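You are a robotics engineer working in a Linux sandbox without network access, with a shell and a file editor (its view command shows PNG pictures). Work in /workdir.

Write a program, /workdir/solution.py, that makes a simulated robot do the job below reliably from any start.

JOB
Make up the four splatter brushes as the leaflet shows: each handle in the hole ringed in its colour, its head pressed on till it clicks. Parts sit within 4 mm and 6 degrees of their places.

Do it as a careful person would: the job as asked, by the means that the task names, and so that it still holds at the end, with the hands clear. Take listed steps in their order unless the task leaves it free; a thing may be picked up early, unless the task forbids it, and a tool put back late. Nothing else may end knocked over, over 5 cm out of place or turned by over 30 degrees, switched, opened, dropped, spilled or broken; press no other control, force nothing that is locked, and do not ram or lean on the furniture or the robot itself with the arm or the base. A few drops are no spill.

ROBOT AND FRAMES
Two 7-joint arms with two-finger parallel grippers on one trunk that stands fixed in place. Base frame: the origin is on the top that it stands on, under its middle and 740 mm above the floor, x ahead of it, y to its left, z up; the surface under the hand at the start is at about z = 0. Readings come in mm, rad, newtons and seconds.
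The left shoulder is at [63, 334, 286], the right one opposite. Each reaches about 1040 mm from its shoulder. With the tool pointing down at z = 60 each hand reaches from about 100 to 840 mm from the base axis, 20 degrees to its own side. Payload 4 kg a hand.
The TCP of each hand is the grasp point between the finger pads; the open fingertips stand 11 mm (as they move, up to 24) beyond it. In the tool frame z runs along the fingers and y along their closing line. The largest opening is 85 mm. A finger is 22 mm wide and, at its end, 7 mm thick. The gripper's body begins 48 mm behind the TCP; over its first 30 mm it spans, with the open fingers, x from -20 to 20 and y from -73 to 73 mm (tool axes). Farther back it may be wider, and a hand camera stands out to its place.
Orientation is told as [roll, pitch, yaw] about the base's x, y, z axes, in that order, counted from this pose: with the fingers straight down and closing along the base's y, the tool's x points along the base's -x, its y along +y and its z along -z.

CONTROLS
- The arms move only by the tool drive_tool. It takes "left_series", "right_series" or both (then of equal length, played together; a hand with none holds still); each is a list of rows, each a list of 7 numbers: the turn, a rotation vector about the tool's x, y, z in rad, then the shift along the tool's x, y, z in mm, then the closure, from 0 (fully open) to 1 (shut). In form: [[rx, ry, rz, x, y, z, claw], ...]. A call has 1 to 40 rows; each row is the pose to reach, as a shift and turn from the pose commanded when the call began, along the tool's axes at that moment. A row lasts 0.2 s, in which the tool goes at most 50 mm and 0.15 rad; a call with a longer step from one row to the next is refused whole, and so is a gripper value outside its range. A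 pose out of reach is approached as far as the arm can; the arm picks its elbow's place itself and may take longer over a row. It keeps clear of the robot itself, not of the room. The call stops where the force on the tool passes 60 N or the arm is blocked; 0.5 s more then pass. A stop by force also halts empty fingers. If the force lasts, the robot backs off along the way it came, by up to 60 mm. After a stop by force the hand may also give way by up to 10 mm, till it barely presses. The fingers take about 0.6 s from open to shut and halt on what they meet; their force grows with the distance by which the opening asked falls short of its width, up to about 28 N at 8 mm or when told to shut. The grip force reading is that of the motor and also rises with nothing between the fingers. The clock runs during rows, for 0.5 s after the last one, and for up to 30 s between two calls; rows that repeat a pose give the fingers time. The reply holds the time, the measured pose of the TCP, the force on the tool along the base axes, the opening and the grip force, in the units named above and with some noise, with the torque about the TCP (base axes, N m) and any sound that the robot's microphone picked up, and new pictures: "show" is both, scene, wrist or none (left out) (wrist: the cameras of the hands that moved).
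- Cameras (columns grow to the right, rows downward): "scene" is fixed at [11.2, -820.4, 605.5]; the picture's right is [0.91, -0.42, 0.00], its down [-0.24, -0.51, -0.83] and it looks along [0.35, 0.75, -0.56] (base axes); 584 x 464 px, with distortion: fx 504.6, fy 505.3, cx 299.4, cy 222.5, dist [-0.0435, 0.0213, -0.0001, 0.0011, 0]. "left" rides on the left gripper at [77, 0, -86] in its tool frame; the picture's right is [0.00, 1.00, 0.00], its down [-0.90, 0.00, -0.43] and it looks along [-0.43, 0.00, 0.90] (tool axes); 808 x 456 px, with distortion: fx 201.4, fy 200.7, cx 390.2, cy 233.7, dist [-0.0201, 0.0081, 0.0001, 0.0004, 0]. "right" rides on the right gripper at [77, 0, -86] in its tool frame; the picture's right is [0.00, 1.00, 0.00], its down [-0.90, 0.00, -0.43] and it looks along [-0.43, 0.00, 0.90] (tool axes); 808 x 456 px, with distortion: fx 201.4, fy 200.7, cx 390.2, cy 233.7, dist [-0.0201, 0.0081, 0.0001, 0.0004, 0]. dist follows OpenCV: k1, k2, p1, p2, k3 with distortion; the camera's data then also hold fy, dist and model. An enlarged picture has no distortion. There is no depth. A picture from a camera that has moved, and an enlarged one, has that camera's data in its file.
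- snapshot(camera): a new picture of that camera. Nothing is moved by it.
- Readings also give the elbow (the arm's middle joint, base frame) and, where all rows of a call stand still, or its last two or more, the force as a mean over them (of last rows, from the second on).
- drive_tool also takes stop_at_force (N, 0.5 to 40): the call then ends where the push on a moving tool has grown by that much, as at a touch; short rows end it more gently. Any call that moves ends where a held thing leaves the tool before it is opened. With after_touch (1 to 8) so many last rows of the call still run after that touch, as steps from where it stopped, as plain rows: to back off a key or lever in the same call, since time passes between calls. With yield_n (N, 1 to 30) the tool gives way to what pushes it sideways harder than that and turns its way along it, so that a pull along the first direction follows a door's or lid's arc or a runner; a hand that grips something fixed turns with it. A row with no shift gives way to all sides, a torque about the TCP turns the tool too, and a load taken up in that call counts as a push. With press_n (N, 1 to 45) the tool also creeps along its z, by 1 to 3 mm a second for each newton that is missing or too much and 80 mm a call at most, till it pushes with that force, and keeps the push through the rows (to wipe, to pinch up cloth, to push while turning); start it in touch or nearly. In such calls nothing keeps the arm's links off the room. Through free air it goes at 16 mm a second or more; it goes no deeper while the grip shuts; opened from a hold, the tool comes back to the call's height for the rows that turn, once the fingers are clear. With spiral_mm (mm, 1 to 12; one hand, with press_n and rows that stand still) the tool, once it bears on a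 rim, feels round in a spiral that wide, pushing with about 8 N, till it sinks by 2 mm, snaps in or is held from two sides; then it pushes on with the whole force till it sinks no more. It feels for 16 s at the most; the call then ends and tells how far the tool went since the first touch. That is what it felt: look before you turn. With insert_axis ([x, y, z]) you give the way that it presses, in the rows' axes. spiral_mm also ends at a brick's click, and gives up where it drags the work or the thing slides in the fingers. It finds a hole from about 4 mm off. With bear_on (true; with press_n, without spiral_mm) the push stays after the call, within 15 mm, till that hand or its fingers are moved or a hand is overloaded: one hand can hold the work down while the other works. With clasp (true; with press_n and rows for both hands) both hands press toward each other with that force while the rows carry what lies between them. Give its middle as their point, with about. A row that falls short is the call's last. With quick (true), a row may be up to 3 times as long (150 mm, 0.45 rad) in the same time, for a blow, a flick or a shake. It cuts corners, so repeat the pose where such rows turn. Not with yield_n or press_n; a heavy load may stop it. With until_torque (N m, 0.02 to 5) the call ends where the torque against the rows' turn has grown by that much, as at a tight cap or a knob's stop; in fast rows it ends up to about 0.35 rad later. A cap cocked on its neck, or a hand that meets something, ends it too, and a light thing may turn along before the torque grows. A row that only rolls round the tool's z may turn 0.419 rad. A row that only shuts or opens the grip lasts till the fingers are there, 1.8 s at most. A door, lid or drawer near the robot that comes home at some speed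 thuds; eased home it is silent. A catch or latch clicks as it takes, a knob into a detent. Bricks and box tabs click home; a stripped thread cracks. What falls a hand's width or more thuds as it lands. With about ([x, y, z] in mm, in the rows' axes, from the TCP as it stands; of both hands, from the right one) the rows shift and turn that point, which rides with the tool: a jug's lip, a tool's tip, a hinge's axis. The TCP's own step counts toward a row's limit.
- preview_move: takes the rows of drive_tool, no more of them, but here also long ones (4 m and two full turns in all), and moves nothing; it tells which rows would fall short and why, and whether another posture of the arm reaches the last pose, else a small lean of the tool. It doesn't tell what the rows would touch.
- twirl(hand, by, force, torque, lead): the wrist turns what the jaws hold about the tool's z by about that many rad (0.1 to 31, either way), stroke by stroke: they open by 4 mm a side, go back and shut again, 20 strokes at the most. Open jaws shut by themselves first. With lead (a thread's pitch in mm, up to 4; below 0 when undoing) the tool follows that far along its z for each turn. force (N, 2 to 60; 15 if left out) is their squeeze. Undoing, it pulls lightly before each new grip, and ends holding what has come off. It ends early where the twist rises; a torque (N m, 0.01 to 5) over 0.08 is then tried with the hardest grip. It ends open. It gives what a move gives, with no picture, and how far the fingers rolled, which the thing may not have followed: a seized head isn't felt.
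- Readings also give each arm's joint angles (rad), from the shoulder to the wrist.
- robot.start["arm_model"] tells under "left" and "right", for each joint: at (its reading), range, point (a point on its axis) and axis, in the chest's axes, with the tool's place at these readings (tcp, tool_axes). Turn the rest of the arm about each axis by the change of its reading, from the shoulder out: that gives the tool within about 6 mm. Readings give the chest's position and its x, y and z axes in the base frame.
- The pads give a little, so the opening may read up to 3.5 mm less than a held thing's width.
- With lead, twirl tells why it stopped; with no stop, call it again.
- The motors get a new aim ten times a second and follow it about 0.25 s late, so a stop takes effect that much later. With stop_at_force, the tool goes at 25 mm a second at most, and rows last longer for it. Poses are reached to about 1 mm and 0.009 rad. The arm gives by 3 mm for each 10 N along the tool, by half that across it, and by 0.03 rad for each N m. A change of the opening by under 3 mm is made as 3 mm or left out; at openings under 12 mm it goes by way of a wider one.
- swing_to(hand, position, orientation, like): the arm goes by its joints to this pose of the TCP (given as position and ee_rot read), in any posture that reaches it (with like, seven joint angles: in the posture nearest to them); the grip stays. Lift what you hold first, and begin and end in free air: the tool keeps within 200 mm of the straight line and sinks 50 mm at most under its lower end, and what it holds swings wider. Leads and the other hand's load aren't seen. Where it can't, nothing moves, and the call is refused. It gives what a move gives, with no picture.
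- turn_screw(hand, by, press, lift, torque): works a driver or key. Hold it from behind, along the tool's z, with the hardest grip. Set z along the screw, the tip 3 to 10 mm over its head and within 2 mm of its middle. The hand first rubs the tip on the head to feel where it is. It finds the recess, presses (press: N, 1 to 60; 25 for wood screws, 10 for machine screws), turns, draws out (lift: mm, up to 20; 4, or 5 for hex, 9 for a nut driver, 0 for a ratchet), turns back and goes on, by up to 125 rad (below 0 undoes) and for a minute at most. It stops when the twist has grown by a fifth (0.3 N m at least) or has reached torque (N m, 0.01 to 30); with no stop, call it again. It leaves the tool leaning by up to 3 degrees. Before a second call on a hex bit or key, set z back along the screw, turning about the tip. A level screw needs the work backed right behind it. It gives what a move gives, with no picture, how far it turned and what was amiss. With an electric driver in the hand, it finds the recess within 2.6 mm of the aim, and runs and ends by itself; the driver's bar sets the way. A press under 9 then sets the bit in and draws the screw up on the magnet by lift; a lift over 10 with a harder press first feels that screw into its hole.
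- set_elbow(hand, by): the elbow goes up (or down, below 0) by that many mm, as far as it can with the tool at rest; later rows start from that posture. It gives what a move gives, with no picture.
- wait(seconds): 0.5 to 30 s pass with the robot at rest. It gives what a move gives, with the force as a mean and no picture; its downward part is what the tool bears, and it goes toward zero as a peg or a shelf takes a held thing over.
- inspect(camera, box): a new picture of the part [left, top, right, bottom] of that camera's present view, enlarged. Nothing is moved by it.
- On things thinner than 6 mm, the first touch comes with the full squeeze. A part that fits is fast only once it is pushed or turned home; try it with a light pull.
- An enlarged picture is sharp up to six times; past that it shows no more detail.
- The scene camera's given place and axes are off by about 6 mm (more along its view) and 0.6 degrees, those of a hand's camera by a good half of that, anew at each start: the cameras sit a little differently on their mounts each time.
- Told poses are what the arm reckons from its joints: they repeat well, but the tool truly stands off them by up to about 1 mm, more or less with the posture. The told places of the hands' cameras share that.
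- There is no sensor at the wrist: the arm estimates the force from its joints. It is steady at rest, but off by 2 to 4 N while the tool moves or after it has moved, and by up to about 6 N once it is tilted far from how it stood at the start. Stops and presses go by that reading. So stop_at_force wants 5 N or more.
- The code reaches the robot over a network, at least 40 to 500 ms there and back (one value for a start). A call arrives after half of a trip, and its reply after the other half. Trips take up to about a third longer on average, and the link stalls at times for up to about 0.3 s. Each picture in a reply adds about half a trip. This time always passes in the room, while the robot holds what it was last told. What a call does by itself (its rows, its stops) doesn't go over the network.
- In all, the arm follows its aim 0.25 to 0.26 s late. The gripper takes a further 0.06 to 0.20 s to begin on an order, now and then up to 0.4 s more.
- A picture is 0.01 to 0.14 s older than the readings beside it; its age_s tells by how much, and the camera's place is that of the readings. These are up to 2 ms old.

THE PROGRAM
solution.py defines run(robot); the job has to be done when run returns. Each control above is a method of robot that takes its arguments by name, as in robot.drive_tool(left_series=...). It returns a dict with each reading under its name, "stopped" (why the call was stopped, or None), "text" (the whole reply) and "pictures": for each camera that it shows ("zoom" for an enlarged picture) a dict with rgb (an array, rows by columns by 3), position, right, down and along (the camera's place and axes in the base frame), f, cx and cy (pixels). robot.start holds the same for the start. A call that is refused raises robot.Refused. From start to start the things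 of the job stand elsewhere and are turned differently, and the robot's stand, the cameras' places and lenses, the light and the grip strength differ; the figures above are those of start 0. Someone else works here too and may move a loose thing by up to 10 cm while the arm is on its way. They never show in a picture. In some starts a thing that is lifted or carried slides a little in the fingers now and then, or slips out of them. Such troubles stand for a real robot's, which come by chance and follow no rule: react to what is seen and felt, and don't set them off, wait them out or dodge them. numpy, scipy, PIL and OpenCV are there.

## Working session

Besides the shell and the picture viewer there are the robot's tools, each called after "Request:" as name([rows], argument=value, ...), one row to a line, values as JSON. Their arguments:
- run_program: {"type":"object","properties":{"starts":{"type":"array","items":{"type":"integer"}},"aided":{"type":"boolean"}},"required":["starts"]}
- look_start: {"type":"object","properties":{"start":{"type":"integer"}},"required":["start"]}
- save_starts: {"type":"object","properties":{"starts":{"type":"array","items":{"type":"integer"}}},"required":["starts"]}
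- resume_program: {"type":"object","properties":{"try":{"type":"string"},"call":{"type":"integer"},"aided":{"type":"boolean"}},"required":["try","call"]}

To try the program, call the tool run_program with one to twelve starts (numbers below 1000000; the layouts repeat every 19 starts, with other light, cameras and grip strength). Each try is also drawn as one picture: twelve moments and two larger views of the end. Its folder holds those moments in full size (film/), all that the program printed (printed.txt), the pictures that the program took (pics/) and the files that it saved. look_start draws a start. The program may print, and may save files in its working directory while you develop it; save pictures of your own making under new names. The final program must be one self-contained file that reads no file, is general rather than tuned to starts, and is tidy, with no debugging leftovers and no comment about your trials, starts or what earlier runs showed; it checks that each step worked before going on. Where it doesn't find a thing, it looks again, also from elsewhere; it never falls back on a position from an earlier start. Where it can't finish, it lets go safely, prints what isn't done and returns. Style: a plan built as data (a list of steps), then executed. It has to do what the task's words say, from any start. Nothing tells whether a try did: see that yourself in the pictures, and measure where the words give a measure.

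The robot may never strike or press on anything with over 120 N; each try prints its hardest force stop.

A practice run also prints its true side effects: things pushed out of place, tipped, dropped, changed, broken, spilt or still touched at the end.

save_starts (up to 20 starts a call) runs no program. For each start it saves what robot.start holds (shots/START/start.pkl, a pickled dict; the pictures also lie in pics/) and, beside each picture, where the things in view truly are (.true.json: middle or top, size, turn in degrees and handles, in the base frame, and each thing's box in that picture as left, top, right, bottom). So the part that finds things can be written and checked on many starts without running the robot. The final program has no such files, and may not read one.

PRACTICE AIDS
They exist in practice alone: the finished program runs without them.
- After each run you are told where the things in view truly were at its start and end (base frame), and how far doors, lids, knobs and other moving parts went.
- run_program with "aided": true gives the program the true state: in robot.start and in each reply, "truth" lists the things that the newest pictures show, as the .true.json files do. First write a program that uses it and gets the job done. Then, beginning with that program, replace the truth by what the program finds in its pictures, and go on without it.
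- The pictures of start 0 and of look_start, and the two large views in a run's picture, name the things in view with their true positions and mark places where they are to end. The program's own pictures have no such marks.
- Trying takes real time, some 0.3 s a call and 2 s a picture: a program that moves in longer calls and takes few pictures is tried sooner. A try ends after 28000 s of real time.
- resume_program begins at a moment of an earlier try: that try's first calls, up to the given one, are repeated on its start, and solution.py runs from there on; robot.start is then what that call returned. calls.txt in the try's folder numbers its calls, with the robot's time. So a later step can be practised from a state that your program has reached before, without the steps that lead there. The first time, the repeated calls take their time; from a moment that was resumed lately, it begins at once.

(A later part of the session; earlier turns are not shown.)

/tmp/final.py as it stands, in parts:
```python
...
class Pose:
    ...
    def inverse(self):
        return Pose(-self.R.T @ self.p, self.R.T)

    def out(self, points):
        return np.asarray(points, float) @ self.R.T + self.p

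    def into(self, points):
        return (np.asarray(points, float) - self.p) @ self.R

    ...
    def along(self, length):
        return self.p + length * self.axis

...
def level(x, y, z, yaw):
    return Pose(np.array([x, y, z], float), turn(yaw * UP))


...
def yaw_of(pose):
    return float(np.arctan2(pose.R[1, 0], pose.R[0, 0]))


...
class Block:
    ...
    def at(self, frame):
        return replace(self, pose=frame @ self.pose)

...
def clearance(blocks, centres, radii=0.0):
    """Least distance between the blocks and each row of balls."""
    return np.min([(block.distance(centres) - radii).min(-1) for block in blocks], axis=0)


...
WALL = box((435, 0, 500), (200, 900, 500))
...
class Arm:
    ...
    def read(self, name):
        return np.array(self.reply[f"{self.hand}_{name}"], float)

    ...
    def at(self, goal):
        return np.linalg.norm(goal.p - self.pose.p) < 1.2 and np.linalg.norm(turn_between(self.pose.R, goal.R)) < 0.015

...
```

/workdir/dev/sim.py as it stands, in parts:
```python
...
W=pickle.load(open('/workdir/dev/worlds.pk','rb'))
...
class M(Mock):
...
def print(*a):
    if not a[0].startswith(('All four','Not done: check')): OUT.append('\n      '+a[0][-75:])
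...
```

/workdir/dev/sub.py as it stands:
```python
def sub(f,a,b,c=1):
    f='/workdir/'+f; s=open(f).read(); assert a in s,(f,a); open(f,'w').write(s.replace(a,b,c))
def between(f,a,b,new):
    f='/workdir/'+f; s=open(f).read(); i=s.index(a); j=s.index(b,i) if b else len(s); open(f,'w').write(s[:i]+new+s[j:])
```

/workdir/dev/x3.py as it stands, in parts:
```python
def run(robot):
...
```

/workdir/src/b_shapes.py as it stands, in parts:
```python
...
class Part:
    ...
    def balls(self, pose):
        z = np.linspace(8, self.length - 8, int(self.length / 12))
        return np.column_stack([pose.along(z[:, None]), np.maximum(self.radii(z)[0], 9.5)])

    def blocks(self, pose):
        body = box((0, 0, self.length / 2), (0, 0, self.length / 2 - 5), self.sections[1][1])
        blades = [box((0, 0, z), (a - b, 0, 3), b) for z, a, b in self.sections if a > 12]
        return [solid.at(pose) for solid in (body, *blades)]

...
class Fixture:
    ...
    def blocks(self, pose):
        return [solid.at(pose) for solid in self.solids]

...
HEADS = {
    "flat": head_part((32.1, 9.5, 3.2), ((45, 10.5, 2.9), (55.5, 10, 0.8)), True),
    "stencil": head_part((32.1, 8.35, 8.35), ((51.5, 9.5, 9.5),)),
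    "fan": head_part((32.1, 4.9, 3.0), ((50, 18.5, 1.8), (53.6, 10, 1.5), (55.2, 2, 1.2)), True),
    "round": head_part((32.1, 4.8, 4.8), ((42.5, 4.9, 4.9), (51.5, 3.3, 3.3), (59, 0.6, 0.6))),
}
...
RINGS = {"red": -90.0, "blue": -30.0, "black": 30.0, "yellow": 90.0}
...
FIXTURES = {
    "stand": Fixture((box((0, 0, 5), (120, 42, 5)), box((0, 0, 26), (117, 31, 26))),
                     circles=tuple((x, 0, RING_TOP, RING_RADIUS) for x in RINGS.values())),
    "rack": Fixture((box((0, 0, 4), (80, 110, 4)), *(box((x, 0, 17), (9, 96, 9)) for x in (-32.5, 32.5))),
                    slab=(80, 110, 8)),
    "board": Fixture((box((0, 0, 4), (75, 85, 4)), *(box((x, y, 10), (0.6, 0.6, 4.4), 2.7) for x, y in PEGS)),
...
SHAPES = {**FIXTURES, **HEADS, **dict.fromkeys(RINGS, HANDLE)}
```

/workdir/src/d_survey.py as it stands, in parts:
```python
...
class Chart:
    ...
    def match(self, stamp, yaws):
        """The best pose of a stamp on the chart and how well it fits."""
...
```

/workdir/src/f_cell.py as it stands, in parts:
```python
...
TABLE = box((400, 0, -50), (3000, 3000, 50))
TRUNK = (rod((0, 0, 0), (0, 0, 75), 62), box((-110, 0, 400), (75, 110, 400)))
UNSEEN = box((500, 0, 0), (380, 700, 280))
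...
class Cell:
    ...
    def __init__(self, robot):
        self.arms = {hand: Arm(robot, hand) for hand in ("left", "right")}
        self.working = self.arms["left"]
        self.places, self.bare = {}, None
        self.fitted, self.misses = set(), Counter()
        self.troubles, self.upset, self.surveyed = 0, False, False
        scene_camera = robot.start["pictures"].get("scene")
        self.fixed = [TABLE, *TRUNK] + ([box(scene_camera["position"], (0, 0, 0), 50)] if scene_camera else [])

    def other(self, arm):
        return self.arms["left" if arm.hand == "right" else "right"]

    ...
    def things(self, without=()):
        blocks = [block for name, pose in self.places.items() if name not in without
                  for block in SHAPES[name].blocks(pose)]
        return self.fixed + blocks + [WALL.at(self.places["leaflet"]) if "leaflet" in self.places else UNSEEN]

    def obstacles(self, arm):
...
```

View /workdir/view/a.png

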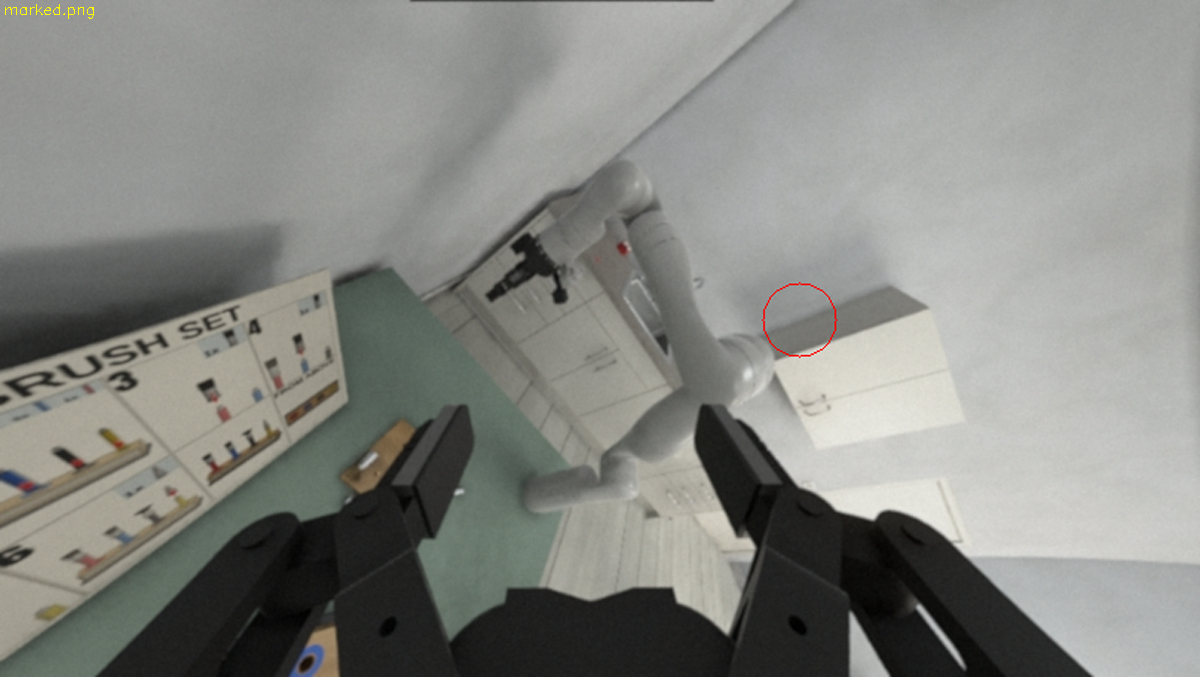

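```bash
cd /workdir && python - <<'E'
exec(open('/workdir/dev/sub.py').read())
between('src/f_cell.py','        scene_camera = ','\n    def other(','')
sub('src/f_cell.py','''        return self.fixed + blocks + [WALL.at(self.places["leaflet"]) if "leaflet" in self.places else UNSEEN]
''','''        beyond = WALL.at(self.places["leaflet"]) if "leaflet" in self.places else UNSEEN
        return [TABLE, *TRUNK, *blocks, beyond]
''')
E
grep -n "fixed" src/*.py; sed -n 44,58p src/f_cell.py; dev/final.sh /tmp/final.py; bash dev/build.sh dev/trace.py
```

```text
    """The two arms, what is known of the things, and safe ways to move among them.

    places: the poses of the things, without the part in the hand; bare: the mat as last seen;
    fitted: handles seen in their holes and heads pressed home; misses: failed tries to grip each part.
    """

    def __init__(self, robot):
        self.arms = {hand: Arm(robot, hand) for hand in ("left", "right")}
        self.working = self.arms["left"]
        self.places, self.bare = {}, None
        self.fitted, self.misses = set(), Counter()
        self.troubles, self.upset, self.surveyed = 0, False, False

    def other(self, arm):
        return self.arms["left" if arm.hand == "right" else "right"]
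undefined set()
1767 lines; over 120: 0 max 120
1849 solution.py
```

Request:
run_program(starts=[116,117,118,114], aided=true)

```text
start 116: the program ran to its end; ended at 1414 s after 511 calls; force stops 0; side effects: none; picture: runs/044_start116/film.png
truly, at the start (base frame, mm): brush stand middle [296.0, 37.0, 26.0], turned 162.0 degrees; red brush handle middle [421.0, 378.0, 25.0], turned 175.0 degrees; blue brush handle middle [318.0, 388.0, 25.0], turned 175.0 degrees; black brush handle middle [473.0, 373.0, 25.0], turned 175.0 degrees; yellow brush handle middle [370.0, 383.0, 25.0], turned 175.0 degrees; flat brush head middle [384.0, -228.0, 13.0], turned 58.0 degrees; stencil brush head middle [307.0, -102.0, 17.0], turned 63.0 degrees; fan brush head middle [314.0, -173.0, 14.0], turned -102.0 degrees; round brush head middle [488.0, -141.0, 9.0], turned -49.0 degrees; brush head board middle [385.0, -155.0, 9.0], turned -90.0 degrees; brush leaflet middle [633.0, 88.0, 133.0], turned -89.0 degrees; handle board middle [395.0, 380.0, 13.0], turned -95.0 degrees
truly, at the end (base frame, mm): brush stand middle [296.0, 37.0, 26.0], turned 162.0 degrees; red brush handle middle [382.0, 9.0, 74.0], turned -137.0 degrees; blue brush handle middle [325.0, 28.0, 74.0], turned -114.0 degrees; black brush handle middle [268.0, 47.0, 74.0], turned 41.0 degrees; yellow brush handle middle [211.0, 66.0, 74.0], turned 43.0 degrees; flat brush head middle [382.0, 9.0, 143.0], turned 161.0 degrees; stencil brush head middle [325.0, 28.0, 141.0], turned -107.0 degrees; fan brush head middle [267.0, 47.0, 143.0], turned -19.0 degrees; round brush head middle [210.0, 65.0, 145.0], turned 143.0 degrees
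[413] Trouble while trying to press the round head onto the yellow handle: the fingers did not shut on the round head
[511] All four brushes are made up.
[511] END 511 calls 133 pics 1413.8 s; cpu 101

start 117: the program ran to its end; ended at 1591 s after 538 calls; force stops 0; side effects: none; picture: runs/044_start117/film.png
truly, at the start (base frame, mm): brush stand middle [302.0, 89.0, 26.0], turned -144.0 degrees; red brush handle middle [446.0, 369.0, 25.0], turned -169.0 degrees; blue brush handle middle [344.0, 349.0, 25.0], turned -169.0 degrees; black brush handle middle [497.0, 378.0, 25.0], turned -169.0 degrees; yellow brush handle middle [395.0, 359.0, 25.0], turned -169.0 degrees; flat brush head middle [406.0, -64.0, 9.0], turned -81.0 degrees; stencil brush head middle [388.0, -130.0, 17.0], turned -135.0 degrees; fan brush head middle [458.0, -111.0, 15.0], turned -179.0 degrees; round brush head middle [283.0, -180.0, 10.0], turned -40.0 degrees; brush head board middle [385.0, -155.0, 9.0], turned -90.0 degrees; handle board middle [420.0, 363.0, 13.0], turned -79.0 degrees; brush leaflet middle [655.0, 30.0, 133.0], turned -88.0 degrees
truly, at the end (base frame, mm): brush stand middle [302.0, 89.0, 26.0], turned -144.0 degrees; red brush handle middle [375.0, 142.0, 74.0], turned -149.0 degrees; blue brush handle middle [326.0, 107.0, 74.0], turned 30.0 degrees; black brush handle middle [278.0, 72.0, 74.0], turned 28.0 degrees; yellow brush handle middle [229.0, 37.0, 74.0], turned 52.0 degrees; flat brush head middle [375.0, 142.0, 143.0], turned -144.0 degrees; stencil brush head middle [326.0, 107.0, 141.0], turned -52.0 degrees; fan brush head middle [278.0, 72.0, 143.0], turned 36.0 degrees; round brush head middle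 [229.0, 36.0, 145.0], turned 104.0 degrees
[538] All four brushes are made up.
[538] END 538 calls 128 pics 1590.7 s; cpu 97

start 118: the program ran to its end; ended at 2009 s after 672 calls; force stops 0; side effects: none; picture: runs/044_start118/film.png
truly, at the start (base frame, mm): brush stand middle [387.0, 33.0, 26.0], turned 39.0 degrees; red brush handle middle [385.0, 298.0, 25.0], turned 168.0 degrees; blue brush handle middle [284.0, 321.0, 25.0], turned 168.0 degrees; black brush handle middle [436.0, 287.0, 25.0], turned 168.0 degrees; yellow brush handle middle [335.0, 310.0, 25.0], turned 168.0 degrees; flat brush head middle [311.0, -187.0, 15.0], turned 10.0 degrees; stencil brush head middle [427.0, -163.0, 14.0], turned 73.0 degrees; fan brush head middle [439.0, -311.0, 15.0], turned -139.0 degrees; round brush head middle [383.0, -204.0, 15.0], turned 113.0 degrees; brush head board middle [377.0, -243.0, 9.0], turned -101.0 degrees; brush leaflet middle [640.0, 27.0, 133.0], turned -89.0 degrees; handle board middle [359.0, 304.0, 13.0], turned -102.0 degrees
truly, at the end (base frame, mm): brush stand middle [387.0, 33.0, 26.0], turned 39.0 degrees; red brush handle middle [318.0, -23.0, 74.0], turned 11.0 degrees; blue brush handle middle [364.0, 14.0, 74.0], turned -126.0 degrees; black brush handle middle [410.0, 52.0, 74.0], turned -130.0 degrees; yellow brush handle middle [457.0, 90.0, 74.0], turned -107.0 degrees; flat brush head middle [317.0, -23.0, 143.0], turned 40.0 degrees; stencil brush head middle [364.0, 14.0, 141.0], turned 61.0 degrees; fan brush head middle [410.0, 52.0, 143.0], turned -141.0 degrees; round brush head middle [457.0, 90.0, 145.0], turned 85.0 degrees; pink silk middle [113.0, 759.0, 17.0],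 its own corners [[139.0, 821.0, 0.0], [152.0, 691.0, 0.0], [43.0, 659.0, 0.0], [47.0, 872.0, 2.0]], 43% lying open
[303]    STOPPED 303 swing_to stopped (right hand): the held thing left the tool; the commanded pose is now the measured one
[303] Trouble while trying to press the stencil head onto the blue handle: the swing was stopped: stopped (right hand): the held thing left the tool; the commanded pose is now the measured one
[427]    STOPPED 427 swing_to stopped (right hand): the held thing left the tool; the commanded pose is now the measured one
[427] Trouble while trying to press the fan head onto the black handle: the swing was stopped: stopped (right hand): the held thing left the tool; the commanded pose is now the measured one
[465]    STOPPED 465 swing_to stopped (right hand): the held thing left the tool; the commanded pose is now the measured one
[465] Trouble while trying to press the fan head onto the black handle: the swing was stopped: stopped (right hand): the held thing left the tool; the commanded pose is now the measured one
[498]    STOPPED 498 swing_to stopped (right hand): the held thing left the tool; the commanded pose is now the measured one
[498] Trouble while trying to press the fan head onto the black handle: the swing was stopped: stopped (right hand): the held thing left the tool; the commanded pose is now the measured one
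[672] All four brushes are made up.
[672] END 672 calls 176 pics 2008.8 s; cpu 150

start 114: the program ran to its end; ended at 1555 s after 524 calls; force stops 0; side effects: none; picture: runs/044_start114/film.png
truly, at the start (base frame, mm): brush stand middle [359.0, -95.0, 26.0], turned 77.0 degrees; red brush handle middle [415.0, 154.0, 25.0], turned 158.0 degrees; blue brush handle middle [318.0, 192.0, 25.0], turned 158.0 degrees; black brush handle middle [463.0, 135.0, 25.0], turned 158.0 degrees; yellow brush handle middle [366.0, 173.0, 25.0], turned 158.0 degrees; flat brush head middle [316.0, -303.0, 7.0], turned -123.0 degrees; stencil brush head middle [388.0, -374.0, 17.0], turned 150.0 degrees; fan brush head middle [497.0, -367.0, 13.0], turned 83.0 degrees; round brush head middle [316.0, -464.0, 7.0], turned 139.0 degrees; brush leaflet middle [652.0, -36.0, 133.0], turned -93.0 degrees; brush head board middle [405.0, -382.0, 9.0], turned -64.0 degrees; handle board middle [390.0, 163.0, 13.0], turned -112.0 degrees
truly, at the end (base frame, mm): brush stand middle [359.0, -95.0, 26.0], turned 77.0 degrees; red brush handle middle [340.0, -182.0, 74.0], turned -22.0 degrees; blue brush handle middle [353.0, -124.0, 74.0], turned -21.0 degrees; black brush handle middle [366.0, -66.0, 74.0], turned -135.0 degrees; yellow brush handle middle [379.0, -7.0, 74.0], turned -130.0 degrees; flat brush head middle [339.0, -182.0, 143.0], turned -104.0 degrees; stencil brush head middle [353.0, -124.0, 141.0], turned 166.0 degrees; fan brush head middle [366.0, -66.0, 143.0], turned 77.0 degrees; round brush head middle [380.0, -7.0, 145.0], turned 157.0 degrees
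[524] All four brushes are made up.
[524] END 524 calls 128 pics 1554.5 s; cpu 98
```

```bash
cd /workdir && grep -n -E "stencil|fan|STOPPED" runs/044_start118/log.txt | grep -v "^.*Trouble while" | cut -c1-210; echo; grep -n -E "round" runs/044_start116/log.txt | cut -c1-210
```

```text
35:[192 p56 598s] spot fan [0.05 0.26 0.35 0.2 ] at [ 439.8 -311.4   15.4] tilt 95.8 yaw -139.1 err [ 0.8 -0.4  0.4] true tilt 96 yaw -139.0
37:[204 p62 643s] spot stencil [-0.15  0.29  0.22  0.12] at [ 427.3 -162.3   13.8] tilt 79.8 yaw -26.1 err [ 0.3  0.7 -0.2] true tilt 80 yaw 73.0
55:[269 p78 830s] spot stencil [0.28 0.22 0.09] at [ 427.2 -162.7   13.4] tilt 79.9 yaw -26.2 err [ 0.2  0.3 -0.6] true tilt 80 yaw 73.0
56:[273 p79 849s] pregrasp stencil [ 0.34 -1.    0.   60.    0.    0.16 -0.24] at [ 427.3 -162.4   13.5] tilt 79.9 yaw -26.2 err [ 0.3  0.6 -0.5] true tilt 80 yaw 73.0
57:[275 p79 854s] shut stencil [17.7 -1.2  0.5  2.3] at [ 427.3 -162.4   13.5] tilt 79.9 yaw -26.2 err [ 0.3 -0.4 -0.5] true tilt 79 yaw 100.0
58:[281 p80 870s] gauge stencil [ 0.32 -0.59  0.4   0.38  0.26] at [ 447.9 -494.6   75.2] tilt 0.3 yaw -0.1 err [-0.1 -0.6 -0.8] true tilt 1 yaw 98.0
59:[283 p80 877s] down stencil [-0.44 -0.1   0.4   1.4 ] at [ 448.  -494.2   25.3] tilt 0.1 yaw -0.0 err [ 0.  -0.2 -0.7] true tilt 0 yaw 98.0
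60:[295 p83 907s] upright stencil 0.27 at [ 447.8 -494.1   25.4] tilt 0.2 yaw -0.1 err [-0.2 -0.1 -0.6] true tilt 0 yaw 99.0
61:[299 p84 925s] pregrasp stencil [ 0.31 -1.    0.    0.   -0.28  0.33  0.01] at [ 447.6 -493.8   25.4] tilt 0.2 yaw -0.1 err [-0.4  0.2 -0.6] true tilt 0 yaw 99.0
62:[301 p84 930s] shut stencil [18.  -1.2  1.   0.6] at [ 447.6 -493.8   25.4] tilt 0.2 yaw -0.1 err [-0.4 -0.8 -0.6] true tilt 1 yaw 99.0
63:   STOPPED 303 swing_to stopped (right hand): the held thing left the tool; the commanded pose is now the measured one
67:[323 p90 993s] spot stencil [0.28 0.18 0.07] at [ 483.4 -340.6    9.1] tilt 89.9 yaw 36.8 err [-0.6  0.4  0.1] true tilt 90 yaw 37.0
68:[323 p90 993s] spot fan [0.15 0.04] at [ 444.1 -308.7   27. ] tilt 89.0 yaw -141.5 err [ 5.1  2.3 12. ] true tilt 96 yaw -139.0
69:[329 p93 1016s] spot stencil [0.32 0.22 0.11] at [ 483.4 -340.9    9.1] tilt 90.1 yaw 36.7 err [-0.6  0.1  0.1] true tilt 90 yaw 37.0
70:[329 p93 1016s] spot fan [0.31 0.18] at [ 439.8 -311.2   15.2] tilt 96.3 yaw -142.5 err [ 0.8 -0.2  0.2] true tilt 96 yaw -139.0
71:[332 p94 1034s] pregrasp stencil [ 0.34 -1.    7.7  90.   -0.17  0.09 -0.09] at [ 483.2 -341.     9.1] tilt 90.1 yaw 36.6 err [-0.8  0.   0.1] true tilt 90 yaw 37.0
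72:[334 p94 1039s] shut stencil [16.5 -1.6  1.2  2. ] at [ 483.2 -341.     9.1] tilt 90.1 yaw 36.6 err [ 0.2  0.  -0.9] true tilt 89 yaw 36.0
73:[338 p95 1052s] gauge stencil [ 0.34 -0.87  0.13  0.2   0.69] at [ 484.3 -457.4   59.6] tilt 89.3 yaw -89.1 err [ 1.3 -0.4 -0.4] true tilt 89 yaw -90.0
74:[340 p95 1058s] down stencil [-0.84 -1.8  -0.3   0.4 ] at [ 483.6 -458.1    8.5] tilt 89.9 yaw -89.2 err [ 0.6 -0.1 -0.5] true tilt 89 yaw -89.0
76:[352 p98 1086s] spot stencil [0.31 0.24 0.12] at [ 482.4 -459.1    9. ] tilt 88.7 yaw -89.2 err [ 0.4 -0.1 -0. ] true tilt 89 yaw -89.0
77:[356 p99 1105s] pregrasp stencil [ 0.29 -1.    0.6  65.    0.01  0.03  0.66] at [ 481.7 -459.     9. ] tilt 88.7 yaw -89.4 err [-0.3 -0.   0. ] true tilt 89 yaw -89.0
78:[358 p99 1110s] shut stencil [16.8 -1.8  0.3  1.9] at [ 481.7 -459.     9. ] tilt 88.7 yaw -89.4 err [-0.3 -0.   0. ] true tilt 89 yaw -90.0
79:[364 p100 1126s] gauge stencil [ 0.3  -0.59  0.2  -0.01 -0.37] at [ 483.1 -476.7   75.1] tilt 0.4 yaw 0.2 err [ 0.1 -0.7 -0.9] true tilt 0 yaw -23.0
81:[366 p100 1133s] down stencil [-0.19 -1.7   2.2  -0.2 ] at [ 483.5 -476.3   25.6] tilt 0.2 yaw 0.1 err [-0.5 -0.3 -0.4] true tilt 0 yaw -23.0
82:[379 p103 1165s] upright stencil 0.2 at [ 481.8 -476.    26.4] tilt 0.4 yaw 0.1 err [-1.2 -0.   0.4] true tilt 0 yaw -23.0
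83:[383 p104 1183s] pregrasp stencil [ 0.34 -1.    0.    0.    0.67 -0.04  0.03] at [ 482.5 -476.1   26.4] tilt 0.4 yaw 0.1 err [-0.5 -0.1  0.4] true tilt 0 yaw -23.0
84:[385 p104 1188s] shut stencil [17.1 -2.5  0.1  0. ] at [ 482.5 -476.1   26.4] tilt 0.4 yaw 0.1 err [-0.5 -0.1  0.4] true tilt 1 yaw -23.0
85:[390 p105 1200s] gauge stencil [ 0.31  0.16  0.2   0.57 -0.24] at [364.5  13.  172.6] tilt 0.4 yaw 83.8 err [ 0.5 -0.  -0.4] true tilt 0 yaw 61.0
87:[392 p105 1205s] mount stencil [ 7.22 -2.1  -2.2  -0.8 ] at [364.8  14.1 148.5] tilt 0.4 yaw 83.8 err [-0.2 -0.9 -0.5] true tilt 0 yaw 61.0
93:[398 p105 1215s] press stencil [ 1.   6.  17.1 -2.9 -0.8 12.4] at [365.   14.3 140.5] tilt 0.4 yaw 83.8 err [ 0.  -0.7 -0.5] true tilt 0 yaw 61.0
95:[411 p108 1244s] upright stencil 0.24 at [364.1  14.  140.3] tilt 0.7 yaw 83.8 err [ 0.1  0.  -0.7] true tilt 1 yaw 61.0
96:[418 p111 1265s] spot fan [0.27 0.14] at [ 437.2 -313.6   15.2] tilt 96.1 yaw 42.0 err [ 0.2 -0.6  0.2] true tilt 96 yaw -142.0
97:[422 p112 1281s] pregrasp fan [ 0.2  -1.    0.8  60.    0.15 -0.02 -0.68] at [ 437.4 -314.2   15.4] tilt 96.1 yaw 42.5 err [ 0.4 -1.2  0.4] true tilt 96 yaw -142.0
98:[424 p112 1286s] shut fan [17.1 -0.4 -0.4 -0.8] at [ 437.4 -314.2   15.4] tilt 96.1 yaw 42.5 err [ 1.4 -1.2 -0.6] true tilt 94 yaw -144.0
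99:   STOPPED 427 swing_to stopped (right hand): the held thing left the tool; the commanded pose is now the measured one
103:[449 p118 1365s] spot fan [0.31 0.17] at [ 574.6 -452.9    7. ] tilt 97.1 yaw -90.3 err [0.6 0.1 0. ] true tilt 96 yaw 90.0
104:[455 p121 1385s] spot fan [0.33 0.2 ] at [ 574.3 -452.9    7.6] tilt 96.4 yaw -90.6 err [0.3 0.1 0.6] true tilt 96 yaw 90.0
105:[459 p122 1402s] pregrasp fan [ 0.26 -1.    0.45 60.   -0.31  0.02  0.38] at [ 574.  -452.7    7.6] tilt 96.4 yaw -90.5 err [-0.   0.3  0.6] true tilt 96 yaw 90.0
106:[461 p122 1406s] shut fan [17.1  0.1  1.1  3.5] at [ 574.  -452.7    7.6] tilt 96.4 yaw -90.5 err [-0.   0.3  0.6] true tilt 95 yaw 89.0
107:   STOPPED 465 swing_to stopped (right hand): the held thing left the tool; the commanded pose is now the measured one
110:[483 p127 1479s] spot fan [0.37 0.25] at [ 574.1 -407.5    6.9] tilt 96.1 yaw -161.1 err [ 0.1 -0.5 -0.1] true tilt 96 yaw 18.0
111:[489 p130 1500s] spot fan [0.29 0.18] at [ 574.  -407.2    7.6] tilt 95.8 yaw -161.2 err [ 0.  -0.2  0.6] true tilt 96 yaw 18.0
112:[493 p131 1512s] pregrasp fan [ 0.23 -1.    0.58 60.   -0.43  0.21 -0.41] at [ 574.7 -407.4    7.8] tilt 95.8 yaw -161.3 err [ 0.7 -0.4  0.8] true tilt 96 yaw 18.0
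113:[495 p131 1516s] shut fan [17.7 -1.1 -0.8  0.7] at [ 574.7 -407.4    7.8] tilt 95.8 yaw -161.3 err [ 0.7 -0.4 -0.2] true tilt 95 yaw 20.0
115:   STOPPED 498 swing_to stopped (right hand): the held thing left the tool; the commanded pose is now the measured one
118:[518 p137 1589s] spot fan [0.26 0.16] at [ 528.6 -480.5    7.8] tilt 96.4 yaw 44.2 err [-0.4 -0.5  0.8] true tilt 96 yaw -135.0
119:[525 p140 1614s] spot fan [0.13 0.11] at [410.4  14.7  25.1] tilt 0.9 yaw -137.9 err [-118.6  494.7   18.1] true tilt 96 yaw -135.0
120:[533 p143 1640s] spot fan [0.28 0.21] at [ 528.4 -480.1    7.4] tilt 96.3 yaw 44.1 err [-0.6 -0.1  0.4] true tilt 96 yaw -135.0
122:[537 p144 1652s] pregrasp fan [ 0.29 -1.    0.8  60.   -0.62 -0.04  0.16] at [ 528.2 -480.5    7.4] tilt 96.3 yaw 44.6 err [-0.8 -0.5  0.4] true tilt 96 yaw -135.0
123:[539 p144 1657s] shut fan [16.8 -0.1 -0.2  0.8] at [ 528.2 -480.5    7.4] tilt 96.3 yaw 44.6 err [-0.8 -0.5  0.4] true tilt 96 yaw -135.0
125:[545 p145 1675s] gauge fan [0.32 0.06 0.1  0.24 0.09] at [ 538.5 -368.2   77.6] tilt 0.1 yaw -179.9 err [ 0.5 -0.2 -1.4] true tilt 0 yaw -4.0
126:[547 p145 1682s] down fan [-0.19  1.5   2.1   0.4 ] at [ 539.  -368.1   27.5] tilt 0.3 yaw -179.8 err [ 0.  -0.1 -0.5] true tilt 0 yaw -4.0
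127:[560 p148 1713s] upright fan 0.25 at [ 538.8 -367.9   27.6] tilt 0.6 yaw 176.8 err [-0.2  0.1 -0.4] true tilt 0 yaw -4.0
128:[563 p149 1723s] pregrasp fan [ 0.3  -1.    0.    0.   -0.1   0.36  0.02] at [ 538.9 -368.3   27.6] tilt 0.6 yaw 176.8 err [-0.1 -0.3 -0.4] true tilt 0 yaw -4.0
129:[565 p149 1728s] shut fan [ 3.5  0.5  0.4 -0.6] at [ 538.9 -368.3   27.6] tilt 0.6 yaw 176.8 err [-0.1 -1.3 -0.4] true tilt 2 yaw -3.0
130:[570 p150 1744s] gauge fan [ 0.31  0.14  0.98 -0.54  0.16] at [410.5  51.9 175.3] tilt 0.9 yaw 39.0 err [-0.5 -0.1 -0.7] true tilt 2 yaw -141.0
132:[572 p150 1750s] mount fan [ 6.19 -0.5   0.1   0.7 ] at [411.3  52.7 148.9] tilt 0.0 yaw 39.0 err [-0.7 -0.3 -0.1] true tilt 1 yaw -141.0
138:[577 p150 1758s] press fan [ 1.   5.   3.5 -0.9 -0.5  9.9] at [411.5  52.9 142.5] tilt 0.3 yaw 39.1 err [-0.5 -0.1 -0.5] true tilt 1 yaw -141.0
139:[588 p153 1785s] upright fan 0.27 at [410.5  51.2 141.9] tilt 0.8 yaw 34.0 err [ 0.5 -0.8 -1.1] true tilt 0 yaw -141.0
159:[661 p172 1978s] upright stencil 0.26 at [364.   13.9 140.5] tilt 0.5 yaw 83.8 err [-0.  -0.1 -0.5] true tilt 0 yaw 61.0
160:[668 p175 1997s] upright fan 0.22 at [410.6  51.4 142.4] tilt 0.3 yaw 35.5 err [ 0.6 -0.6 -0.6] true tilt 0 yaw -141.0

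36:[210 p61 627s] spot round [-0.09  0.18  0.23  0.44] at [ 488.2 -140.9    9.7] tilt 106.6 yaw 40.8 err [0.2 0.1 0.7] true tilt 107 yaw -49.0
90:[406 p103 1130s] spot round [0.37] at [ 488.3 -141.1    9.1] tilt 106.4 yaw 40.3 err [ 0.3 -0.1  0.1] true tilt 107 yaw -49.0
91:[410 p104 1140s] pregrasp round [ 0.4  -1.    3.94 55.   -0.45  0.4   0.39] at [ 488.2 -141.8    9.4] tilt 106.4 yaw 40.3 err [ 0.2 -0.8  0.4] true tilt 107 yaw -49.0
92:[412 p104 1145s] shut round [ 0.   2.7 -4.2  8.8] at [ 488.2 -141.8    9.4] tilt 106.4 yaw 40.3 err [ 4.2 -7.8  0.4] true tilt 105 yaw 3.0
93:Trouble while trying to press the round head onto the yellow handle: the fingers did not shut on the round head
95:[432 p110 1202s] spot round [0.38] at [ 491.3 -128.9    6.6] tilt 97.9 yaw 25.2 err [ 0.3  0.1 -0.4] true tilt 98 yaw 27.0
96:[438 p113 1219s] spot round [0.36] at [ 491.3 -129.     6.8] tilt 97.9 yaw 24.5 err [ 0.3  0.  -0.2] true tilt 98 yaw 27.0
97:[442 p114 1234s] pregrasp round [ 0.41 -1.    2.83 55.    0.12  0.14  0.38] at [ 491.4 -129.3    6.9] tilt 97.9 yaw 24.3 err [ 0.4 -0.3 -0.1] true tilt 98 yaw 27.0
98:[444 p114 1238s] shut round [17.2 -0.5 -2.4  0.1] at [ 491.4 -129.3    6.9] tilt 97.9 yaw 24.3 err [ 0.4 -0.3 -0.1] true tilt 97 yaw 26.0
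99:[449 p115 1255s] gauge round [ 0.46 -0.11  0.15  0.68  1.13] at [ 520.2 -296.1   78.6] tilt 1.1 yaw -179.8 err [ 0.2 -0.1 -0.4] true tilt 2 yaw 161.0
100:[451 p115 1262s] down round [-0.38 -2.2  -2.4   0.9 ] at [ 520.2 -296.3   29.1] tilt 0.3 yaw -180.0 err [ 0.2 -0.3 -0.9] true tilt 0 yaw 161.0
101:[463 p118 1290s] upright round 0.34 at [ 519.8 -295.8   29.6] tilt 0.2 yaw -180.0 err [-0.2  0.2 -0.4] true tilt 0 yaw 162.0
102:[466 p119 1299s] pregrasp round [ 0.45 -1.    0.    0.   -0.29  0.07  0.01] at [ 520.1 -295.8   29.7] tilt 0.2 yaw -180.0 err [ 0.1  0.2 -0.3] true tilt 0 yaw 162.0
103:[468 p119 1304s] shut round [10.   0.  -0.2 -0.4] at [ 520.1 -295.8   29.7] tilt 0.2 yaw -180.0 err [ 0.1  1.2 -0.3] true tilt 1 yaw 162.0
104:[473 p120 1316s] gauge round [ 0.41  0.09 -0.23 -0.13 -0.06] at [210.7  66.9 176.9] tilt 0.6 yaw 161.4 err [-0.3 -0.1 -0.1] true tilt 2 yaw 144.0
106:[475 p120 1322s] mount round [ 4.61 -0.3  -0.2  -1.4 ] at [211.3  65.3 149.6] tilt 0.5 yaw 161.4 err [0.3 0.3 0.6] true tilt 1 yaw 144.0
111:[479 p120 1328s] press round [ 1.   4.  10.   0.5 -1.   9.2] at [211.5  66.6 144.6] tilt 0.5 yaw 160.9 err [0.5 0.6 0.6] true tilt 1 yaw 144.0
112:[490 p123 1354s] upright round 0.28 at [210.5  65.2 144.3] tilt 1.2 yaw 160.4 err [ 0.5  0.2 -0.7] true tilt 1 yaw 143.0
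```

```bash
cd /workdir && python - <<'E'
import glob,re
for f in sorted(glob.glob('runs/0[34]*_start*/log.txt')):
    L=open(f).read().split('\n'); out=[]; last=None
    for l in L:
        m=re.match(r'\[(\d+) p\d+ (\d+)s\] (\w+) (\w+) \[?([^\]a]*)',l)
        if m and m[3]=='pregrasp': v=m[5].split(); slant=float(v[3]); side='L' if float(v[1])>0 else 'R'
        if m and m[3]=='shut': out.append('%s%s%.0f'%(m[4][:3],side,slant)); n0=int(m[1])
        if m and m[3]=='gauge' and out:
            v=list(map(float,m[5].split()))
            if max(map(abs,v[1:4]))>2 or abs(v[4])>4: out[-1]+='~(%.0f,%.0f,%.0fd)'%(v[1],v[3],v[4])
        m=re.match(r'   STOPPED (\d+) (\w+).*left the tool',l)
        if m: out[-1]+='**DROP+%d%s'%(int(m[1])-n0,m[2][0])
        if 'slipped out' in l: out[-1]+='**SLIP'
        if 'did not shut' in l: out[-1]+='!miss'
    s=' '.join(o for o in out if '*' in o or '~' in o or '!' in o)
    print(f.split('/')[1],len(out),s)
E
```

```text
030_start0 13 fanR28~(0,0,-3d)
030_start1 1 redR28~(1,0,2d)
030_start2 10 
030_start3 17 redL28~(1,0,5d) flaR23**DROP+2s flaR28**DROP+1d flaR28**DROP+2s fanR28~(0,-0,6d) fanR28**DROP+2s
031_start2 0 
032_start2 0 
033_start2 0 
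034_start1 21 bluR52~(1,0,4d) yelR52~(1,0,2d) flaR0**DROP+2s flaR60**DROP+1d steR110**DROP+2s steR65**DROP+4s
034_start10 14 redL52~(1,0,3d) rouR60**DROP+1d
034_start12 21 
034_start2 15 redL52!miss bluL45~(1,0,5d) flaR60**DROP+3s flaR65**DROP+1d
034_start7 17 blaL45~(1,0,-4d) flaR110**DROP+1d flaR110**DROP+1d
034_start9 3 blaL45~(0,0,8d)
036_start58 18 bluR52~(-4,5,-5d) blaL45~(-2,2,-3d) yelR38~(-3,3,-3d) flaR60**DROP+4s flaR90**DROP+3s steR60~(-1,3,1d) fanR60**DROP+3s fanR0**DROP+4s rouR60**DROP+1d rouR60~(-1,1,4d)
036_start62 15 yelL52~(-2,3,-3d) steR60~(-3,7,6d) fanR60**DROP+1d fanR65**DROP+1d rouR55~(7,4,22d)
036_start63 12 fanR60~(1,2,8d)
036_start65 7 steR60**DROP+2s
036_start68 13 redL60~(-2,2,-2d) yelL60~(-2,4,-4d)
036_start9 13 steL60~(-2,3,-0d)
037_start65 12 yelL45~(-2,3,-3d)
037_start70 15 redL60~(-2,4,-3d)~(3,-7,8d) bluL52~(-3,4,-4d) flaR55~(4,2,11d) flaR0**DROP+1d flaR0~(2,12,2d) steR70**DROP+2s
037_start71 13 bluR60~(-2,4,-3d) rouL60~(-0,2,5d)
037_start72 13 redL45~(-1,2,-2d)
037_start73 13 bluL45~(-2,4,-3d) blaL52~(-1,7,-5d) flaR0~(1,2,0d) fanR65**DROP+3s
037_start74 12 redL60~(-2,4,-4d) blaL52~(-2,2,-2d) yelL45~(-3,3,-3d) flaR60~(2,-2,1d)
037_start75 16 steR45**DROP+1d fanR90**DROP+1d
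038_start76 4 redL60**SLIP blaL45**SLIP
038_start80 14 redL45**SLIP blaL45**SLIP blaL60~(-1,2,-2d) flaR60**DROP+1d flaR45**DROP+1d steR60~(2,1,3d)
038_start91 13 redL45**SLIP redL60~(-2,3,-2d) blaL45**SLIP blaL45~(-2,2,-2d) steR0**DROP+12s
044_start114 13 steL60~(-2,2,-0d)
044_start116 13 flaR60~(-1,2,0d) rouR55!miss
044_start117 13 steL60~(2,-2,1d) fanR60~(0,1,4d)
044_start118 18 redL45~(-2,2,-2d) blaL45~(-3,4,-4d) steR0**DROP+2s fanR60**DROP+3s fanR60**DROP+4s fanR60**DROP+3s
```

```bash
cd /workdir/dev && python - <<'E'
import sys; sys.argv=['x']; __name__='x'
exec(open('/workdir/dev/sim.py').read())
for i in range(19):
    w={n:Pose(*p) for n,p in W[i].items()}
    builtins.print(i,*['%s(%4.0f,%4.0f,%4.0f)'%(n[:2],*w[n].p[:2],np.degrees(yaw_of(w[n]))) for n in FIXTURES], ' '.join('%3.0f'%np.linalg.norm((w[n].along(25)-w['board'].p)[:2]) for n in HEADS),'maxx %.0f'%max(w['leaflet'].into(w[n].along(25))[0] for n in HEADS))
E
```

```text
0 st( 359, -95,  77) ra( 390, 163,-112) bo( 405,-382, -64) le( 556, -31,  -3) 122  18  90 126 maxx -44
1 st( 200, 101, 126) ra( 267, 396,-112) bo( 285,-182, -98) le( 453,  10,   2) 125  59  84 132 maxx -46
2 st( 296,  37, 162) ra( 395, 380, -96) bo( 385,-155, -90) le( 537,  86,   1)  72  94  70 102 maxx -55
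3 st( 302,  90,-144) ra( 420, 363, -79) bo( 385,-155, -90) le( 559,  28,   2)  94  26  85 109 maxx -105
4 st( 387,  33,  39) ra( 359, 304,-102) bo( 377,-243,-101) le( 544,  25,   1)  89  96  95  36 maxx -108
5 st( 227,  22,  26) ra( 361, 253,-108) bo( 337,-344, -93) le( 479,-106,   2)  68  75  89 107 maxx -62
6 st( 323,  -8,  78) ra( 407, 279, -97) bo( 385,-255, -90) le( 520,-107,  10)  81  19  42 114 maxx -143
7 st( 342,   4,-178) ra( 375, 254, -95) bo( 387,-291, -71) le( 531, -82,   2)  85  80  70 139 maxx -72
8 st( 274, -45, 179) ra( 377, 215,-113) bo( 342,-305, -91) le( 476,-172,   2)  39 161  69 139 maxx -41
9 st( 248, -10,-131) ra( 308, 285,-103) bo( 281,-242, -92) le( 442, -59,   0) 124 111  72  94 maxx -61
10 st( 263,  93,-165) ra( 390, 306,-108) bo( 385,-205, -90) le( 546,  60,   3)  61 100  89 116 maxx -76
11 st( 312,-110,-173) ra( 351, 183, -88) bo( 331,-374, -99) le( 493,-105,  -2)  74 129  10  94 maxx -90
12 st( 285, -12, -11) ra( 298, 276,-122) bo( 338,-279, -78) le( 496, -93,   3)  64  60  29  96 maxx -103
13 st( 300,-151,  29) ra( 288, 160, -89) bo( 259,-354, -93) le( 468, -69,   1) 118  57  61  51 maxx -96
14 st( 301, -20,-115) ra( 346, 251,-108) bo( 398,-295,-103) le( 544,-130,  -5)  64  79 106  90 maxx -69
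15 st( 292,  42,-146) ra( 384, 304, -97) bo( 381,-299, -80) le( 522, -57,   3) 155  21  98  69 maxx -59
16 st( 405, -55, -45) ra( 393, 212, -87) bo( 378,-300, -90) le( 541, -88,  -1)  96  93  25 107 maxx -67
17 st( 382,-104, -98) ra( 338, 198,-102) bo( 319,-380, -77) le( 517,-107,  -2)  10 110 156  88 maxx -77
18 st( 337, -56,  45) ra( 389, 254, -96) bo( 391,-288, -90) le( 549,  40,   4) 113 148  97  49 maxx -85
```

```bash
cd /workdir/dev && cat > simr.py <<'E'
import sys; ARGS=sys.argv[1:]; sys.argv=['x']; __name__='x'
exec(open('/workdir/dev/sim.py').read())
STARTS=[*range(20),29,38,48,*range(100,119)]
def layout(seed):
    rng=np.random.default_rng(seed); U=rng.uniform
    while True:
        lx=U(440,560); sy=U(-150,100); w={}
        w['leaflet']=level(lx,sy+U(-130,100),0,U(-.09,.15)); w['stand']=level(lx-U(135,285),sy,0,U(0,6.3))
        for fx,parts,pose in (('rack',RINGS,level(lx-U(100,200),sy+U(210,345),0,np.radians(U(-122,-79)))),('board',HEADS,level(lx-U(135,210),sy-U(190,365),0,np.radians(U(-103,-64))))):
            src={n:Pose(*p) for n,p in W[rng.integers(19)].items()}
            T=pose@Pose(src[fx].p*[1,1,0],src[fx].R).inverse()
            if fx=='board': T=pose@level(0,0,0,np.pi*rng.integers(2))@Pose(src[fx].p*[1,1,0],src[fx].R).inverse()
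            for n in (fx,*parts): w[n]=T@src[n]
        def pts(n):
            if n in FIXTURES:
                h=SHAPES[n].solids[0].half; return w[n].out([(a*h[0],b*h[1],5) for a in np.linspace(-1,1,9) for b in np.linspace(-1,1,9)])
            return SHAPES[n].balls(w[n])[:,:3]
        B=lambda *ns:[b for n in ns for b in SHAPES[n].blocks(w[n])]
        if w['stand'].p[0]<195 or w['rack'].p[1]>400 or w['board'].p[1]<-385 or w['rack'].p[0]<265 or w['board'].p[0]<255: continue
        if min(clearance(B('stand'),pts('rack')),clearance(B('stand'),pts('board')),clearance(B('leaflet'),np.vstack([pts(n) for n in('stand','rack','board')])))<8: continue
        if min(clearance(B('stand'),pts(n)) for n in HEADS)<20 or max(w['leaflet'].into(w[n].along(25))[0] for n in HEADS)>-40 or min(w[n].p[1] for n in HEADS)<-480: continue
        return w
for seed in range(int(ARGS[0]),int(ARGS[1])):
    t0=time.time(); OUT.clear(); WORLD.clear(); w=layout(seed); WORLD.update(w); m=M(STARTS[seed%len(STARTS)]); m.i=seed; STATE['edge']=-600
    run(m); s=' '.join(OUT).replace('L45/0.4','').replace('R0/0.0','')
    builtins.print('%3d'%seed,'TROUBLE' if '\n' in s else 'ok',len(OUT),'sw%d %.0fs'%(m.swings,time.time()-t0),*(['%s(%.0f,%.0f,%.0f)'%(n[:2],*w[n].p[:2],np.degrees(yaw_of(w[n]))) for n in FIXTURES]+[s] if '\n' in s or len(OUT)>16 else []),flush=True)
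E
export OMP_NUM_THREADS=1 OPENBLAS_NUM_THREADS=1
(python simr.py 0 60 > /tmp/r0.txt 2>&1 & python simr.py 60 120 > /tmp/r1.txt 2>&1; wait); cat /tmp/r0.txt /tmp/r1.txt | grep -c " ok "
```

```text
Still running in the background as job /tmp/bash_jobs.1000/fec40d809a4a (pid 8333).
```

```bash
cd /tmp; cat r0.txt r1.txt | grep -c " ok "; cat r0.txt r1.txt | awk 'length>26' | cut -c1-330 | awk '/^   /{c[$0]++; if(c[$0]>1) next} {print}' | head -70
```

```text
120
```

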